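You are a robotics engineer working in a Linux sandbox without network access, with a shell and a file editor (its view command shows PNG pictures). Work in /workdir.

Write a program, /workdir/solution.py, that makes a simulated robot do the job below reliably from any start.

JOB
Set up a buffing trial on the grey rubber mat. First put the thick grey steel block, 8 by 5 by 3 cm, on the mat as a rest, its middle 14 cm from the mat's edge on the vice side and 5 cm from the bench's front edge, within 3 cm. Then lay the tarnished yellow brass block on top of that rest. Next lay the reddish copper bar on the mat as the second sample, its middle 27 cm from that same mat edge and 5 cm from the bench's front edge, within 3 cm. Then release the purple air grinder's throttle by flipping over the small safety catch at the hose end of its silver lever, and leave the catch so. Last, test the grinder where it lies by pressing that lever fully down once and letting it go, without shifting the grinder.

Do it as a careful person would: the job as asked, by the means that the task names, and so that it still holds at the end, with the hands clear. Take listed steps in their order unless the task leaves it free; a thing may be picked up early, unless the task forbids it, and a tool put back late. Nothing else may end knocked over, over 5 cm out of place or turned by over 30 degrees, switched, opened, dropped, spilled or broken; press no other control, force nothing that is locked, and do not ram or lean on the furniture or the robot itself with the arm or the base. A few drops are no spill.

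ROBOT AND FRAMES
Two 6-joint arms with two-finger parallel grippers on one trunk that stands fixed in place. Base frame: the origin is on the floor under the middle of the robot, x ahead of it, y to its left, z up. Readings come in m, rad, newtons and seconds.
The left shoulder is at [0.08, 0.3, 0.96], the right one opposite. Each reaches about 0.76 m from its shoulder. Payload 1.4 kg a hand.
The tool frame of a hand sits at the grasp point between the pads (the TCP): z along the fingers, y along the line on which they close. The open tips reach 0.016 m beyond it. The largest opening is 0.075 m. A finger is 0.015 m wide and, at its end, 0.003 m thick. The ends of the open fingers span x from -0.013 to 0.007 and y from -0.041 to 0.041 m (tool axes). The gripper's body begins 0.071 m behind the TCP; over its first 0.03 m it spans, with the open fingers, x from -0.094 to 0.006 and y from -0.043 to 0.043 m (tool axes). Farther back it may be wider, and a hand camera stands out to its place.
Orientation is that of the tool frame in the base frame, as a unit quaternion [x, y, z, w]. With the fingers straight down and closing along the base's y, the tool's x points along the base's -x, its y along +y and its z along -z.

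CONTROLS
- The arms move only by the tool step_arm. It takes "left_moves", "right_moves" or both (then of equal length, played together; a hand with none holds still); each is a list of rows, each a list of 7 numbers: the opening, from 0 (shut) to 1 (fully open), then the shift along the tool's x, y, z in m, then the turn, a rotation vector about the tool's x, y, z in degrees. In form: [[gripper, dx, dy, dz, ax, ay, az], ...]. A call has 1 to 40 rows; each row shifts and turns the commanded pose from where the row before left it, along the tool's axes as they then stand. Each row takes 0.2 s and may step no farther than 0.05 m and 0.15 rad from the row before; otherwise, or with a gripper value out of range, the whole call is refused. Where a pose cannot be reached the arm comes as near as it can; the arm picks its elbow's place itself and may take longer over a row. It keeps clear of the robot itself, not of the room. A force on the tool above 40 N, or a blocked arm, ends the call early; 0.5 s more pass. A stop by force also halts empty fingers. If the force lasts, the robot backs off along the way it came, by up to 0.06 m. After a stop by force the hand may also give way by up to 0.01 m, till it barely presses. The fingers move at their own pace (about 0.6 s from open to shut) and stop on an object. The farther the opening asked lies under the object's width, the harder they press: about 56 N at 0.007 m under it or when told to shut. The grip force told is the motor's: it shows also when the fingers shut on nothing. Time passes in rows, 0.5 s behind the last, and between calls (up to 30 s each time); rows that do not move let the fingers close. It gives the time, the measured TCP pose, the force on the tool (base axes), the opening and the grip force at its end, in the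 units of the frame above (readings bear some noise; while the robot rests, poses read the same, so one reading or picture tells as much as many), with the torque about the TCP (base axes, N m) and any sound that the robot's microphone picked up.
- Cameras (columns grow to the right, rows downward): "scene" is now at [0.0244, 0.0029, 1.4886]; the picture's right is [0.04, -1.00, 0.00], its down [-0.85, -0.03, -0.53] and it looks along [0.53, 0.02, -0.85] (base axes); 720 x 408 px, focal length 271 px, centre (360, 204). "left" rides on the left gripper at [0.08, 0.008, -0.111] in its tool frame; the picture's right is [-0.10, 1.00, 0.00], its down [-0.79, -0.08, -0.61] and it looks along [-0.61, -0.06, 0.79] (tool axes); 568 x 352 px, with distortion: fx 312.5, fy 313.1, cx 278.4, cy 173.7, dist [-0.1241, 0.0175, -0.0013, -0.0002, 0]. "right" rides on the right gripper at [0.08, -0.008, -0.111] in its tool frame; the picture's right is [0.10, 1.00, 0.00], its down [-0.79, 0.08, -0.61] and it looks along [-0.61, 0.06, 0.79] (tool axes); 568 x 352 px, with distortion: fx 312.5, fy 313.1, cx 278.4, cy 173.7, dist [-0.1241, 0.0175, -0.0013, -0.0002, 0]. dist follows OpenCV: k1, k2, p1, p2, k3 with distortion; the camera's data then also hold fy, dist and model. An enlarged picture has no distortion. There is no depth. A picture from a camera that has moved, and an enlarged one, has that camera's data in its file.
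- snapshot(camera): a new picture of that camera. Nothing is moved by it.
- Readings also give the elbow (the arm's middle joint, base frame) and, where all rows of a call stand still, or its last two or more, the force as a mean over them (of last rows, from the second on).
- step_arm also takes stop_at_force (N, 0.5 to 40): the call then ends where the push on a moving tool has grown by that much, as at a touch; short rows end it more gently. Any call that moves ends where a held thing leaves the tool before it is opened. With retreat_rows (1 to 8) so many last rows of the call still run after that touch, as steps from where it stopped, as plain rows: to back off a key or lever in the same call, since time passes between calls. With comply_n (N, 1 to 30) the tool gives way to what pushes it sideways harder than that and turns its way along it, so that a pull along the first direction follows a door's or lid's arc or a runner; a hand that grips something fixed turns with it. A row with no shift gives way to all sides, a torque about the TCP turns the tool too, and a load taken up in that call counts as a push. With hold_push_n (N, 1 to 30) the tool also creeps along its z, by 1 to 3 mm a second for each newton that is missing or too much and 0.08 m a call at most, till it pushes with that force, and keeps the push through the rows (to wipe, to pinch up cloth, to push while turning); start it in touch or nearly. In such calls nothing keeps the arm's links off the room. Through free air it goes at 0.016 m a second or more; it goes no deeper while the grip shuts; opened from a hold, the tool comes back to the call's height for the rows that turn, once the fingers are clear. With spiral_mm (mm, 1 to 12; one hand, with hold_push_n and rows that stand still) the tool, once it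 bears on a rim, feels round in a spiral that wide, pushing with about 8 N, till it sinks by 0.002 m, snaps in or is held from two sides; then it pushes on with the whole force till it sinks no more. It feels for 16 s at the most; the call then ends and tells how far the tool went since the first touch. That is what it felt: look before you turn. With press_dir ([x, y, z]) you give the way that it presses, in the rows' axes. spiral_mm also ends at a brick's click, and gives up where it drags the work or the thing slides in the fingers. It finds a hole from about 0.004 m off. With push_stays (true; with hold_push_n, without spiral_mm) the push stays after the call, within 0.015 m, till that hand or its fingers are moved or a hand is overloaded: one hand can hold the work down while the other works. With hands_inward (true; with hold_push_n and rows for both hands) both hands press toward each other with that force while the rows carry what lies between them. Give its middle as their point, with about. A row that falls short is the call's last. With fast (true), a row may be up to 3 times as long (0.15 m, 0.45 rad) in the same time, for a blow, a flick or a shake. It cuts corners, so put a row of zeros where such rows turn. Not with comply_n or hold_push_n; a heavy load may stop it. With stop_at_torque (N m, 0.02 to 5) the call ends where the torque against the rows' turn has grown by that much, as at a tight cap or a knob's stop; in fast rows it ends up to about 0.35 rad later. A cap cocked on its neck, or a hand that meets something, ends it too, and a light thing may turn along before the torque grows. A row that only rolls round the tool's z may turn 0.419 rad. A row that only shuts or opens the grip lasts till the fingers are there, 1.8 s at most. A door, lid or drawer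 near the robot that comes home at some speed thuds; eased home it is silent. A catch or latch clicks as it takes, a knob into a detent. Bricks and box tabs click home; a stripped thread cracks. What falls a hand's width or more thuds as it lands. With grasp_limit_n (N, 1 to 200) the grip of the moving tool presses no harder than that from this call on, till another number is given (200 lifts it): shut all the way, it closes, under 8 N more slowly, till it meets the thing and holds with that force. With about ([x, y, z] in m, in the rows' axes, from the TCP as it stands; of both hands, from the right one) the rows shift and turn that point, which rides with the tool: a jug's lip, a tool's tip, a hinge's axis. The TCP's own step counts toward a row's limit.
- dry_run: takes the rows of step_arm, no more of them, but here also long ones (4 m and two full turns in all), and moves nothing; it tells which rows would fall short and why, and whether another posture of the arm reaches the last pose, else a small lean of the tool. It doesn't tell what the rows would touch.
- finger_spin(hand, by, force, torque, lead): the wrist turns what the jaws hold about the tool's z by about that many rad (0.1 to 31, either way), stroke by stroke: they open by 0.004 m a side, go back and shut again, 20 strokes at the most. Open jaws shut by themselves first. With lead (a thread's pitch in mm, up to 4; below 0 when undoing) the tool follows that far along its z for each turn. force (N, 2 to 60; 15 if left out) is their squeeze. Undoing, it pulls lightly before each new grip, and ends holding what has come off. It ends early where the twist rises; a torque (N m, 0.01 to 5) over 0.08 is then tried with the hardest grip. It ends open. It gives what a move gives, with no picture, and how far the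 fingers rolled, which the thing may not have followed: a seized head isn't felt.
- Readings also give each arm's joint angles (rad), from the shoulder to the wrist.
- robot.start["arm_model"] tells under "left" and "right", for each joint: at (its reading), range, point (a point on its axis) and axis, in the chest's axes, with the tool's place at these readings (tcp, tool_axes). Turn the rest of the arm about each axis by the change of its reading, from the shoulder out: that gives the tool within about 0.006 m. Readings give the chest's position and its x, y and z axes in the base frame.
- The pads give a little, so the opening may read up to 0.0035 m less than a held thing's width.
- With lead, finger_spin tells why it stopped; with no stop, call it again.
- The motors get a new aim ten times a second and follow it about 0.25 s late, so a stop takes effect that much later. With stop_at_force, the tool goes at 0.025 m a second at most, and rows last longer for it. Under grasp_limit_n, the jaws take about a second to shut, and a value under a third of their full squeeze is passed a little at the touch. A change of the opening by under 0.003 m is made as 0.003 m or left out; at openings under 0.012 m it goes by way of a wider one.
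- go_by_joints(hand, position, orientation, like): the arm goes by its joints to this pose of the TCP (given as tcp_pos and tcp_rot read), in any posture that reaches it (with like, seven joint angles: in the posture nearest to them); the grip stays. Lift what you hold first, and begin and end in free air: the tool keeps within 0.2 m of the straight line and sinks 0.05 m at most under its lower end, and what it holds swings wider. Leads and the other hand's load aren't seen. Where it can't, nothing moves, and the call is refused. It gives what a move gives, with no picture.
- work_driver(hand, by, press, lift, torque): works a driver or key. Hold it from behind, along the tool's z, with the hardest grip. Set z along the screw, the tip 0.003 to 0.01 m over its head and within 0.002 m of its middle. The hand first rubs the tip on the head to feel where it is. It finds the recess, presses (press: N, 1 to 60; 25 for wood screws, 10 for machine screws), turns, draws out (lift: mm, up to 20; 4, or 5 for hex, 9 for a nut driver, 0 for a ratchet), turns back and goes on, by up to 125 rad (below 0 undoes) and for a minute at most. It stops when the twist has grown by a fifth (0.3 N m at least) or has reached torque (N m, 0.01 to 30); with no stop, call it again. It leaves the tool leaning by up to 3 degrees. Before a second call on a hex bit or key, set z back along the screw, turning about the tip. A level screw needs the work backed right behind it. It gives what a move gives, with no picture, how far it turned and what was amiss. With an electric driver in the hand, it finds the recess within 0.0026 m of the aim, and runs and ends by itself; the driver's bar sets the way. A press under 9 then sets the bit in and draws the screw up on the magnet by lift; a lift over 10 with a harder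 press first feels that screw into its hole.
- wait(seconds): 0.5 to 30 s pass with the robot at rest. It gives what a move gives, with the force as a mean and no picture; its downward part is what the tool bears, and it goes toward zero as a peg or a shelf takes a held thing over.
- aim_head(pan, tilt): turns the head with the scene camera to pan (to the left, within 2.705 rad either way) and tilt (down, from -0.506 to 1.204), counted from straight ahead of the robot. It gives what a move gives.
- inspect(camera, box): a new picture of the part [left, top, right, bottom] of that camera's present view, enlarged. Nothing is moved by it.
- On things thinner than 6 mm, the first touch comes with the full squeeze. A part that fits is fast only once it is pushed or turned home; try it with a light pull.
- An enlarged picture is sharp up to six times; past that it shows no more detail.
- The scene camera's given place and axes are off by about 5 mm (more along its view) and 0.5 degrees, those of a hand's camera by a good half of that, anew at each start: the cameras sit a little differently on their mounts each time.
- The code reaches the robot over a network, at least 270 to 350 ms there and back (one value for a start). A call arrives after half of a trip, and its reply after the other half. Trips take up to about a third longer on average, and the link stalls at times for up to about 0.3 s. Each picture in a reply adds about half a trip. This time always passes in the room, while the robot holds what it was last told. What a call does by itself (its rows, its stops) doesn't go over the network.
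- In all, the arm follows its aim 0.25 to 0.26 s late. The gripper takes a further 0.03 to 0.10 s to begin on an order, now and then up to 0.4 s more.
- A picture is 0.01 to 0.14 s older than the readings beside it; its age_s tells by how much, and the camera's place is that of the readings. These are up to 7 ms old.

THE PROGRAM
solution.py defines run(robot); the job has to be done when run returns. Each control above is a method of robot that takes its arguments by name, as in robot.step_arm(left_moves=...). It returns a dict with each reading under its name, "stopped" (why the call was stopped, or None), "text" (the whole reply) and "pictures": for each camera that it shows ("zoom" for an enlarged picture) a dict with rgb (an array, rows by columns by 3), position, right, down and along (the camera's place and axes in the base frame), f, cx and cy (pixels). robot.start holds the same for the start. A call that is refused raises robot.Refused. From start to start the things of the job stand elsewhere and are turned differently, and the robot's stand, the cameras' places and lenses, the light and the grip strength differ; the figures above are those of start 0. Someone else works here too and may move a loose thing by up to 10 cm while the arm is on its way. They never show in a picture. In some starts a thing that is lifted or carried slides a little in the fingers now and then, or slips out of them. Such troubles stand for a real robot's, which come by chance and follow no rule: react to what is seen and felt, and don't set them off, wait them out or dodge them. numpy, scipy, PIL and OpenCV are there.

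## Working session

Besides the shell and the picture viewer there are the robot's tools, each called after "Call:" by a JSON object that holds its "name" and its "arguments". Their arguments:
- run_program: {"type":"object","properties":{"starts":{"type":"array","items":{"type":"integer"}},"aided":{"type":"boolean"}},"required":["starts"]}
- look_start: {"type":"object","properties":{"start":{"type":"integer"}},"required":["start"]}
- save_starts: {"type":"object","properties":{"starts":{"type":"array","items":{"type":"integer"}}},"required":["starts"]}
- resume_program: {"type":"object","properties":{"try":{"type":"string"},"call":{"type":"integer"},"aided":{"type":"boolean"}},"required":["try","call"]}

Start 0 reads:
clock: 0.0
left_tcp_pos: [0.3066, 0.2998, 0.8852]
left_tcp_rot: [0.004, 1.0, 0.003, 0.003]
left_ft_force: [0.6, 0.1, 0.6]
left_ft_torque: [-0.01, -0.02, -0.01]
left_width: 0.075
left_finger_force: 0.0
left_joint angles: [0.005, 0.136, 0.0, 2.063, 0.935, 1.576, -0.003]
left_elbow: [0.116, 0.3, 1.2218]
right_tcp_pos: [0.307, -0.3026, 0.8847]
right_tcp_rot: [0.0, 1.0, -0.003, 0.003]
right_ft_force: [-0.9, -0.3, -0.6]
right_ft_torque: [-0.02, 0.0, -0.02]
right_width: 0.075
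right_finger_force: 0.0
right_joint angles: [-0.003, 0.136, 0.0, 2.065, 0.932, 1.578, -0.005]
right_elbow: [0.1161, -0.2999, 1.2221]
chest position: [0.0001, 0.0001, 0.96]
chest axes: [[1.0, 0.0, 0.0], [0.0, 1.0, 0.0], [0.0, 0.0, 1.0]]
head pan, tilt: [0.04, 1.018]
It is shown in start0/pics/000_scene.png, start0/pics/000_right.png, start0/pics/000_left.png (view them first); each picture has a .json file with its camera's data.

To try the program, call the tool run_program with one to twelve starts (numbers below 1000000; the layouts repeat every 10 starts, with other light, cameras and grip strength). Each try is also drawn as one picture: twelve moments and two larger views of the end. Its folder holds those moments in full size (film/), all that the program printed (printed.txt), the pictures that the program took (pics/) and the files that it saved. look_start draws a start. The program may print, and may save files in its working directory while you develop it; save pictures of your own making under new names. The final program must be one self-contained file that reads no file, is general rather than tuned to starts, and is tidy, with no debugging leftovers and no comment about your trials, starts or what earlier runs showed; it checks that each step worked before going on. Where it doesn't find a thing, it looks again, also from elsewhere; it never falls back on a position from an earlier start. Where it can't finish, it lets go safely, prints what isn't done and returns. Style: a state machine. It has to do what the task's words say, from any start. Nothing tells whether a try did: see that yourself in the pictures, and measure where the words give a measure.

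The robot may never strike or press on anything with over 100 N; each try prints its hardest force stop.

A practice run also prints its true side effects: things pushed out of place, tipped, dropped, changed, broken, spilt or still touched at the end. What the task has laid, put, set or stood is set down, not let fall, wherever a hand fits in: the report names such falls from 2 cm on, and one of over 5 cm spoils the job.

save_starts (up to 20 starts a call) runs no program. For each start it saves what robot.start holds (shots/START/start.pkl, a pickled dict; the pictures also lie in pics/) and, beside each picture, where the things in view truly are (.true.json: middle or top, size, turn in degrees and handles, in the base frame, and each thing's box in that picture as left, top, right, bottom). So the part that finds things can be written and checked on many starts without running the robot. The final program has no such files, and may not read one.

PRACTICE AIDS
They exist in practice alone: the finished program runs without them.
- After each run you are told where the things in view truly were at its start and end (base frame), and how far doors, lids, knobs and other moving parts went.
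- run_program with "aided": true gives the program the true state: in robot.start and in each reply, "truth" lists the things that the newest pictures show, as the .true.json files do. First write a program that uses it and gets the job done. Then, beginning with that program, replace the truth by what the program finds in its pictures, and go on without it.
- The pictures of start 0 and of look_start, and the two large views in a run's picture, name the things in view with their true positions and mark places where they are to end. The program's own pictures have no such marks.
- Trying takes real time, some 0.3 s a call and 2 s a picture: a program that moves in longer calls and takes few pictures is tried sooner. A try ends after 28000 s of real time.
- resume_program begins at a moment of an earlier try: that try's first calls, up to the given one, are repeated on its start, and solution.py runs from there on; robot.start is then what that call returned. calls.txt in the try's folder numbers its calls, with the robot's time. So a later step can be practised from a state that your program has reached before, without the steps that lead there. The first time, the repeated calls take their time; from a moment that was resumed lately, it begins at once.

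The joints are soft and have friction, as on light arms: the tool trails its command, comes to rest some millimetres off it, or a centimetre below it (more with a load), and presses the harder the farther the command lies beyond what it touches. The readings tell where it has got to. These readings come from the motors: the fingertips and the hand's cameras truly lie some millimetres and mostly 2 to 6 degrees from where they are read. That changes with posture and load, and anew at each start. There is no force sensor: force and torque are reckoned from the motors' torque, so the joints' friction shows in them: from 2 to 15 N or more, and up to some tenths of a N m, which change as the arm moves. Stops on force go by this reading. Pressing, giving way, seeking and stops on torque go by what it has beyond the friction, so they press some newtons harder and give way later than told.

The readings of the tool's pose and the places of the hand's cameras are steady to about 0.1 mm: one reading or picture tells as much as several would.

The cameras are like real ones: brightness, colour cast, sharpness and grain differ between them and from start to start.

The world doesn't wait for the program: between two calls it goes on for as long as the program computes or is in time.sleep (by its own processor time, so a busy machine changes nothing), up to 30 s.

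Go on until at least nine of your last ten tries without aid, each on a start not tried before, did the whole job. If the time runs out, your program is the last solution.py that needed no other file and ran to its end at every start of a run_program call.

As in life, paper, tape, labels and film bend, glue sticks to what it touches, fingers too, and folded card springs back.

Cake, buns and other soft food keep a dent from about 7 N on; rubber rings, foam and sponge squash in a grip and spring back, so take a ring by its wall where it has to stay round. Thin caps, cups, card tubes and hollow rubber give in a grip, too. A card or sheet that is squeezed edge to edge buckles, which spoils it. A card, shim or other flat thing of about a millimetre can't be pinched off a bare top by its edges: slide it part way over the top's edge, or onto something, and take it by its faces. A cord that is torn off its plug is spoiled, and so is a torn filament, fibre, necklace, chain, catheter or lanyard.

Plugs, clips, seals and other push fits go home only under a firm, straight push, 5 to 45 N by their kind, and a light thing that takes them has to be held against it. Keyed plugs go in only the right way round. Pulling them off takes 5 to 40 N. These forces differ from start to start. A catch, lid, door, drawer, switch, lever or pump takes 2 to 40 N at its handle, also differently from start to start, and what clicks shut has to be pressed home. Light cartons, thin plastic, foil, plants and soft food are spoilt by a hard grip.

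```bash
cd /workdir; ls -laR . | head -50; cat start0/pics/*.json; nproc; python3 -c "import sys; print(sys.version)"; pip list 2>/dev/null
```

```text
.:
total 16
drwxr-xr-x  4 agent agent 4096 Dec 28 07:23 .
drwxr-xr-x 22 root  root  4096 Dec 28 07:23 ..
drwxr-xr-x  2 agent agent 4096 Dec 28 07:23 pics
drwxr-xr-x  3 agent agent 4096 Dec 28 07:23 start0

./pics:
total 8
drwxr-xr-x 2 agent agent 4096 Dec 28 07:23 .
drwxr-xr-x 4 agent agent 4096 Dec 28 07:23 ..

./start0:
total 12
drwxr-xr-x 3 agent agent 4096 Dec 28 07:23 .
drwxr-xr-x 4 agent agent 4096 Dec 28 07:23 ..
drwxr-xr-x 2 agent agent 4096 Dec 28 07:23 pics

./start0/pics:
total 988
drwxr-xr-x 2 agent agent   4096 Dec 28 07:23 .
drwxr-xr-x 3 agent agent   4096 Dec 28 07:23 ..
-rw-r--r-- 1 agent agent    277 Jan  1  1970 000_left.json
-rw-r--r-- 1 agent agent 218325 Jan  1  1970 000_left.png
-rw-r--r-- 1 agent agent    280 Jan  1  1970 000_right.json
-rw-r--r-- 1 agent agent 292494 Jan  1  1970 000_right.png
-rw-r--r-- 1 agent agent    196 Jan  1  1970 000_scene.json
-rw-r--r-- 1 agent agent 471197 Jan  1  1970 000_scene.png
{"position": [0.226, 0.3082, 0.9963], "right": [0.1063, 0.9943, 0.0063], "down": [0.7832, -0.0876, 0.6155], "along": [0.6126, -0.0605, -0.788], "f": 312.5, "cx": 278.4, "cy": 173.7, "fy": 313.1, "dist": [-0.1241, 0.0175, -0.0013, -0.0002, 0], "model": "radial", "age_s": 0.043}{"position": [0.2251, -0.3091, 0.9952], "right": [-0.0974, 0.9952, -0.0076], "down": [0.7826, 0.0814, 0.6172], "along": [0.6148, 0.0542, -0.7868], "f": 312.5, "cx": 278.4, "cy": 173.7, "fy": 313.1, "dist": [-0.1241, 0.0175, -0.0013, -0.0002, 0], "model": "radial", "age_s": 0.036}{"position": [0.0244, 0.0029, 1.4886], "right": [0.0402, -0.9992, 0.0], "down": [-0.85, -0.0342, -0.5256], "along": [0.5252, 0.0211, -0.8507],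 "f": 271.2, "cx": 360.0, "cy": 204.0, "age_s": 0.032}2
3.13.15 (main, Aug  5 2026, 12:25:43) [GCC 15.3.0]
```

View /workdir/start0/pics/000_scene.png

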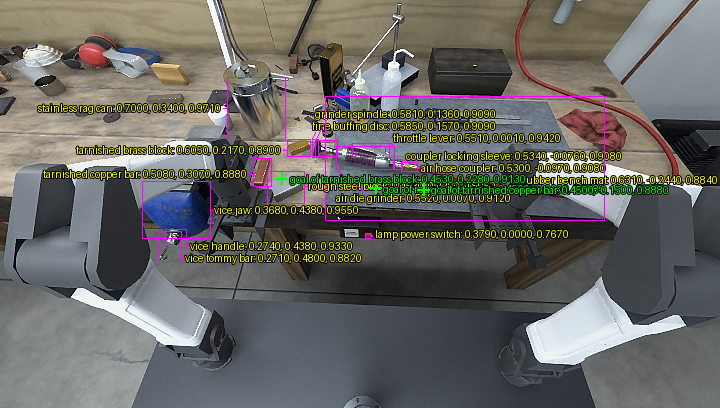

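View /workdir/start0/pics/000_right.png

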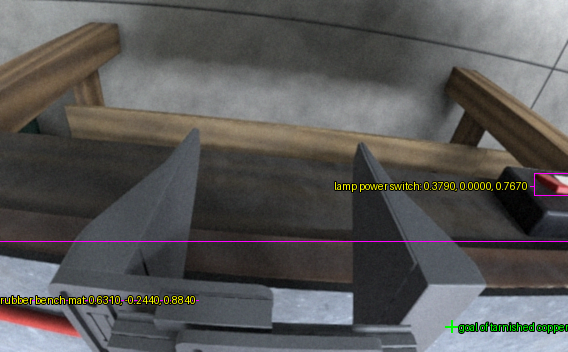

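View /workdir/start0/pics/000_left.png

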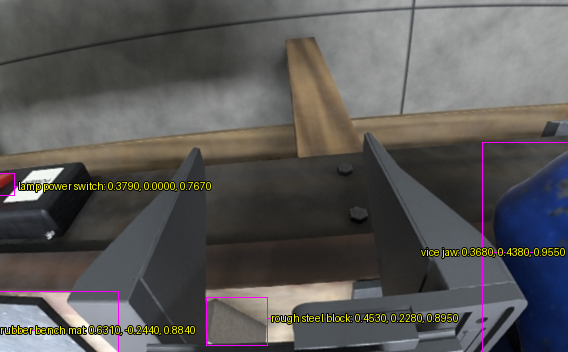

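Call:
{"name": "save_starts", "arguments": {"starts": [0,1,2,3,4,5,6,7,8,9,10,11,12,13,14,15,16,17,18,19]}}

```text
shots/0: start.pkl, pics/000_scene.true.json, pics/000_right.true.json, pics/000_left.true.json
shots/1: start.pkl, pics/000_scene.true.json, pics/000_right.true.json, pics/000_left.true.json
shots/2: start.pkl, pics/000_scene.true.json, pics/000_right.true.json, pics/000_left.true.json
shots/3: start.pkl, pics/000_scene.true.json, pics/000_right.true.json, pics/000_left.true.json
shots/4: start.pkl, pics/000_scene.true.json, pics/000_right.true.json, pics/000_left.true.json
shots/5: start.pkl, pics/000_scene.true.json, pics/000_right.true.json, pics/000_left.true.json
shots/6: start.pkl, pics/000_scene.true.json, pics/000_right.true.json, pics/000_left.true.json
shots/7: start.pkl, pics/000_scene.true.json, pics/000_right.true.json, pics/000_left.true.json
shots/8: start.pkl, pics/000_scene.true.json, pics/000_right.true.json, pics/000_left.true.json
shots/9: start.pkl, pics/000_scene.true.json, pics/000_right.true.json, pics/000_left.true.json
shots/10: start.pkl, pics/000_scene.true.json, pics/000_right.true.json, pics/000_left.true.json
shots/11: start.pkl, pics/000_scene.true.json, pics/000_right.true.json, pics/000_left.true.json
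shots/12: start.pkl, pics/000_scene.true.json, pics/000_right.true.json, pics/000_left.true.json
shots/13: start.pkl, pics/000_scene.true.json, pics/000_right.true.json, pics/000_left.true.json
shots/14: start.pkl, pics/000_scene.true.json, pics/000_right.true.json, pics/000_left.true.json
shots/15: start.pkl, pics/000_scene.true.json, pics/000_right.true.json, pics/000_left.true.json
shots/16: start.pkl, pics/000_scene.true.json, pics/000_right.true.json, pics/000_left.true.json
shots/17: start.pkl, pics/000_scene.true.json, pics/000_right.true.json, pics/000_left.true.json
shots/18: start.pkl, pics/000_scene.true.json, pics/000_right.true.json, pics/000_left.true.json
shots/19: start.pkl, pics/000_scene.true.json, pics/000_right.true.json, pics/000_left.true.json
```

```bash
cd /workdir; ls -R shots | head -40; ls pics | head; python3 -c "
import numpy, scipy, cv2, PIL
print(numpy.__version__, scipy.__version__, cv2.__version__, PIL.__version__)"; python3 -c "import matplotlib"; python3 -c "import sklearn"; python3 -c "import torch"; free -g; which gcc
```

```text
shots:
0
1
10
11
12
13
14
15
16
17
18
19
2
3
4
5
6
7
8
9

shots/0:
pics
start.pkl

shots/0/pics:
000_left.json
000_left.png
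000_left.true.json
000_right.json
000_right.png
000_right.true.json
000_scene.json
000_scene.png
000_scene.true.json

shots/1:
pics
start.pkl
2.3.5 1.16.1 4.12.0 12.3.0
               total        used        free      shared  buff/cache   available
Mem:               3           0           3           0           0           3
Swap:              0           0           0Traceback (most recent call last):
  File "<string>", line 1, in <module>
    import matplotlib
ModuleNotFoundError: No module named 'matplotlib'
Traceback (most recent call last):
  File "<string>", line 1, in <module>
    import sklearn
ModuleNotFoundError: No module named 'sklearn'
Traceback (most recent call last):
  File "<string>", line 1, in <module>
    import torch
ModuleNotFoundError: No module named 'torch'
which: no gcc in (/usr/local/sbin:/usr/local/bin:/usr/sbin:/usr/bin:/sbin:/bin)
```

```bash
cd /workdir; cat shots/0/pics/000_scene.true.json; echo; python3 -c "
import pickle
s=pickle.load(open('shots/0/start.pkl','rb'))
for k,v in s.items():
    if k=='pictures':
        for c,p in v.items(): print(c,{a:(b if a!='rgb' else b.shape) for a,b in p.items()})
    else: print(k,repr(v))
"
python3 -c "
from PIL import Image
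for k in range(3):
    im=Image.new('RGB',(1440,816))
    for j in range(4):
        im.paste(Image.open(f'shots/{k*4+j}/pics/000_scene.png'),((j%2)*720,(j//2)*408))
    im.save(f'/tmp/m{k}.png')
"
```

```text
{"time_s": 0.0, "things": [{"name": "rough steel block", "centre": [0.453, 0.228, 0.895], "size": [0.08, 0.05, 0.03], "yaw": -55.0, "tilt": 0, "foot_top_z": [0.88, 0.91], "box": [267, 171, 304, 203]}, {"name": "rubber bench mat", "top": [0.475, -0.16, 0.888], "size": [0.44, 0.12], "yaw": -90.0}, {"name": "tarnished brass block", "centre": [0.605, 0.217, 0.89], "size": [0.06, 0.03, 0.02], "yaw": 121.0, "tilt": 0, "foot_top_z": [0.88, 0.9], "box": [287, 139, 310, 156]}, {"name": "tarnished copper bar", "centre": [0.508, 0.307, 0.888], "size": [0.09, 0.025, 0.016], "yaw": 0.0, "tilt": 0, "foot_top_z": [0.88, 0.896], "box": [253, 158, 271, 186]}, {"name": "throttle lever", "centre": [0.551, 0.001, 0.942], "moves": "turns", "axis": [-0.98, 0.21, 0.0], "pivot": [0.541, -0.046, 0.933], "now": -0.0, "shut_open": [0.0, 10.0], "box": [352, 143, 389, 157]}, {"name": "vice handle", "centre": [0.274, 0.438, 0.933], "handles": [[0.271, 0.511, 0.844]], "moves": "turns", "axis": [-1.0, 0.0, 0.0], "pivot": [0.271, 0.438, 0.933], "now": -39.4, "shut_open": [0.0, 360.0], "box": [165, 229, 186, 247]}, {"name": "vice jaw", "centre": [0.368, 0.438, 0.955], "moves": "slides", "axis": [-1.0, 0.0, 0.0], "now": -0.0004, "shut_open": [-0.036, 0.07], "box": [142, 181, 210, 238]}, {"name": "vice tommy bar", "centre": [0.271, 0.48, 0.882], "moves": "slides", "axis": [0.0, -0.63, 0.77], "now": -0.0, "shut_open": [0.0, 0.132], "box": [159, 231, 181, 261]}, {"name": "air hose coupler", "centre": [0.53, -0.097, 0.908], "size": [0.022, 0.019, 0.064], "yaw": -12.0, "tilt": 90, "foot_top_z": [0.898,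 0.917], "box": [401, 162, 417, 171]}, {"name": "fine buffing disc", "centre": [0.585, 0.157, 0.909], "size": [0.05, 0.05, 0.011], "yaw": -12.0, "tilt": 90, "foot_top_z": [0.884, 0.934], "box": [312, 139, 318, 157]}, {"name": "grinder spindle", "centre": [0.581, 0.136, 0.909], "moves": "turns", "axis": [0.21, 0.98, 0.0], "pivot": [0.572, 0.097, 0.909], "now": 0.0, "shut_open": [0.0, 360.0], "box": [315, 140, 337, 156]}, {"name": "coupler locking sleeve", "centre": [0.534, -0.076, 0.908], "moves": "slides", "axis": [-0.21, -0.98, 0.0], "now": -0.0, "shut_open": [0.0, 0.005], "box": [393, 159, 402, 169]}, {"name": "rubber bench mat", "centre": [0.631, -0.244, 0.884], "size": [0.712, 0.465, 0.008], "yaw": -91.0, "tilt": 0, "foot_top_z": [0.88, 0.888], "box": [325, 96, 604, 220]}, {"name": "lamp power switch", "centre": [0.379, 0.0, 0.767], "moves": "turns", "axis": [0.0, -1.0, 0.0], "pivot": [0.384, 0.0, 0.768], "now": 14.0, "shut_open": [-14.0, 14.0], "box": [365, 233, 371, 238]}, {"name": "air die grinder", "centre": [0.552, 0.007, 0.912], "size": [0.041, 0.049, 0.185], "yaw": -12.0, "tilt": 90, "foot_top_z": [0.887, 0.937], "box": [336, 146, 394, 169]}, {"name": "stainless rag can", "centre": [0.7, 0.34, 0.971], "size": [0.117, 0.117, 0.182], "yaw": -90.0, "tilt": 0, "foot_top_z": [0.88, 1.062], "box": [227, 77, 285, 139]}]}
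stopped None
text 'clock: 0.0\nleft_tcp_pos: [0.3066, 0.2998, 0.8852]\nleft_tcp_rot: [0.004, 1.0, 0.003, 0.003]\nleft_ft_force: [0.6, 0.1, 0.6]\nleft_ft_torque: [-0.01, -0.02, -0.01]\nleft_width: 0.075\nleft_finger_force: 0.0\nleft_joint angles: [0.005, 0.136, 0.0, 2.063, 0.935, 1.576, -0.003]\nleft_elbow: [0.116, 0.3, 1.2218]\nright_tcp_pos: [0.307, -0.3026, 0.8847]\nright_tcp_rot: [0.0, 1.0, -0.003, 0.003]\nright_ft_force: [-0.9, -0.3, -0.6]\nright_ft_torque: [-0.02, 0.0, -0.02]\nright_width: 0.075\nright_finger_force: 0.0\nright_joint angles: [-0.003, 0.136, 0.0, 2.065, 0.932, 1.578, -0.005]\nright_elbow: [0.1161, -0.2999, 1.2221]\nchest position: [0.0001, 0.0001, 0.96]\nchest axes: [[1.0, 0.0, 0.0], [0.0, 1.0, 0.0], [0.0, 0.0, 1.0]]\nhead pan, tilt: [0.04, 1.018]'
clock 0.0
left_tcp_pos [0.3066, 0.2998, 0.8852]
left_tcp_rot [0.004, 1.0, 0.003, 0.003]
left_ft_force [0.6, 0.1, 0.6]
left_ft_torque [-0.01, -0.02, -0.01]
left_width 0.075
left_finger_force 0.0
left_joint angles [0.005, 0.136, 0.0, 2.063, 0.935, 1.576, -0.003]
left_elbow [0.116, 0.3, 1.2218]
right_tcp_pos [0.307, -0.3026, 0.8847]
right_tcp_rot [0.0, 1.0, -0.003, 0.003]
right_ft_force [-0.9, -0.3, -0.6]
right_ft_torque [-0.02, 0.0, -0.02]
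right_width 0.075
right_finger_force 0.0
right_joint angles [-0.003, 0.136, 0.0, 2.065, 0.932, 1.578, -0.005]
right_elbow [0.1161, -0.2999, 1.2221]
chest position [0.0001, 0.0001, 0.96]
chest axes [[1.0, 0.0, 0.0], [0.0, 1.0, 0.0], [0.0, 0.0, 1.0]]
head pan, tilt [0.04, 1.018]
scene {'position': array([0.0244, 0.0029, 1.4886]), 'right': array([ 0.0402, -0.9992,  0.    ]), 'down': array([-0.85  , -0.0342, -0.5256]), 'along': array([ 0.5252,  0.0211, -0.8507]), 'f': 271.2, 'cx': 360.0, 'cy': 204.0, 'age_s': 0.032, 'rgb': (408, 720, 3)}
right {'position': array([ 0.2251, -0.3091,  0.9952]), 'right': array([-0.0974,  0.9952, -0.0076]), 'down': array([0.7826, 0.0814, 0.6172]), 'along': array([ 0.6148,  0.0542, -0.7868]), 'f': 312.5, 'cx': 278.4, 'cy': 173.7, 'fy': 313.1, 'dist': array([-0.1241,  0.0175, -0.0013, -0.0002,  0.    ]), 'model': 'radial', 'age_s': 0.036, 'rgb': (352, 568, 3)}
left {'position': array([0.226 , 0.3082, 0.9963]), 'right': array([0.1063, 0.9943, 0.0063]), 'down': array([ 0.7832, -0.0876,  0.6155]), 'along': array([ 0.6126, -0.0605, -0.788 ]), 'f': 312.5, 'cx': 278.4, 'cy': 173.7, 'fy': 313.1, 'dist': array([-0.1241,  0.0175, -0.0013, -0.0002,  0.    ]), 'model': 'radial', 'age_s': 0.043, 'rgb': (352, 568, 3)}
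arm_model {'left': {'at': [0.00506, 0.13614, 0.0, 2.06385, 0.93585, 1.57621, -0.00384], 'range': [[-2.58309, 3.01942], [-1.53589, 2.05949], [0.0, 0.0], [0.03491, 3.05433], [-1.53589, 1.53589], [0.03491, 3.10669], [-2.05949, 2.05949]], 'point': [[0.06, 0.3, -0.0409], [0.08, 0.2999, 0.0], [0.08, 0.2999, 0.0], [0.1158, 0.2997, 0.2616], [0.3492, 0.2985, 0.1659], [0.3892, 0.2983, 0.0921], [0.3499, 0.2987, 0.0566]], 'axis': [[0.0, 0.0, -1.0], [0.0051, 1.0, 0.0], [0.0, 0.0, 0.0], [0.0051, 1.0, 0.0], [0.0051, 1.0, 0.0], [1.0, -0.0051, 0.0058], [-0.0059, -0.0054, 1.0]], 'slides': [False, False, False, False, False, False, False], 'tcp': [0.3066, 0.2998, -0.0746], 'tool_axes': [[-0.9999, 0.0089, -0.0058], [0.0089, 0.9999, 0.0054], [0.0059, 0.0054, -1.0]]}, 'right': {'at': [-0.00419, 0.13683, 0.0, 2.06542, 0.93131, 1.57778, -0.00454], 'range': [[-2.58309, 3.01942], [-1.53589, 2.05949], [0.0, 0.0], [0.03491, 3.05433], [-1.53589, 1.53589], [0.03491, 3.10669], [-2.05949, 2.05949]], 'point': [[0.06, -0.3, -0.0409], [0.08, -0.3001, 0.0], [0.08, -0.3001, 0.0], [0.116, -0.3002, 0.2615], [0.3492, -0.3012, 0.1653], [0.3893, -0.3014, 0.0916], [0.35, -0.3015, 0.056]], 'axis': [[0.0, 0.0, 1.0], [0.0042, 1.0, 0.0], [0.0, 0.0, 0.0], [0.0042, 1.0, 0.0], [0.0042, 1.0, 0.0], [-1.0, 0.0042, -0.0078], [0.0078, -0.007, -0.9999]], 'slides': [False, False, False, False, False, False, False], 'tcp': [0.3071, -0.3024, -0.0753], 'tool_axes': [[-1.0, -0.0002, -0.0078], [-0.0002, 1.0, -0.007], [0.0078, -0.007, -0.9999]]}}
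```

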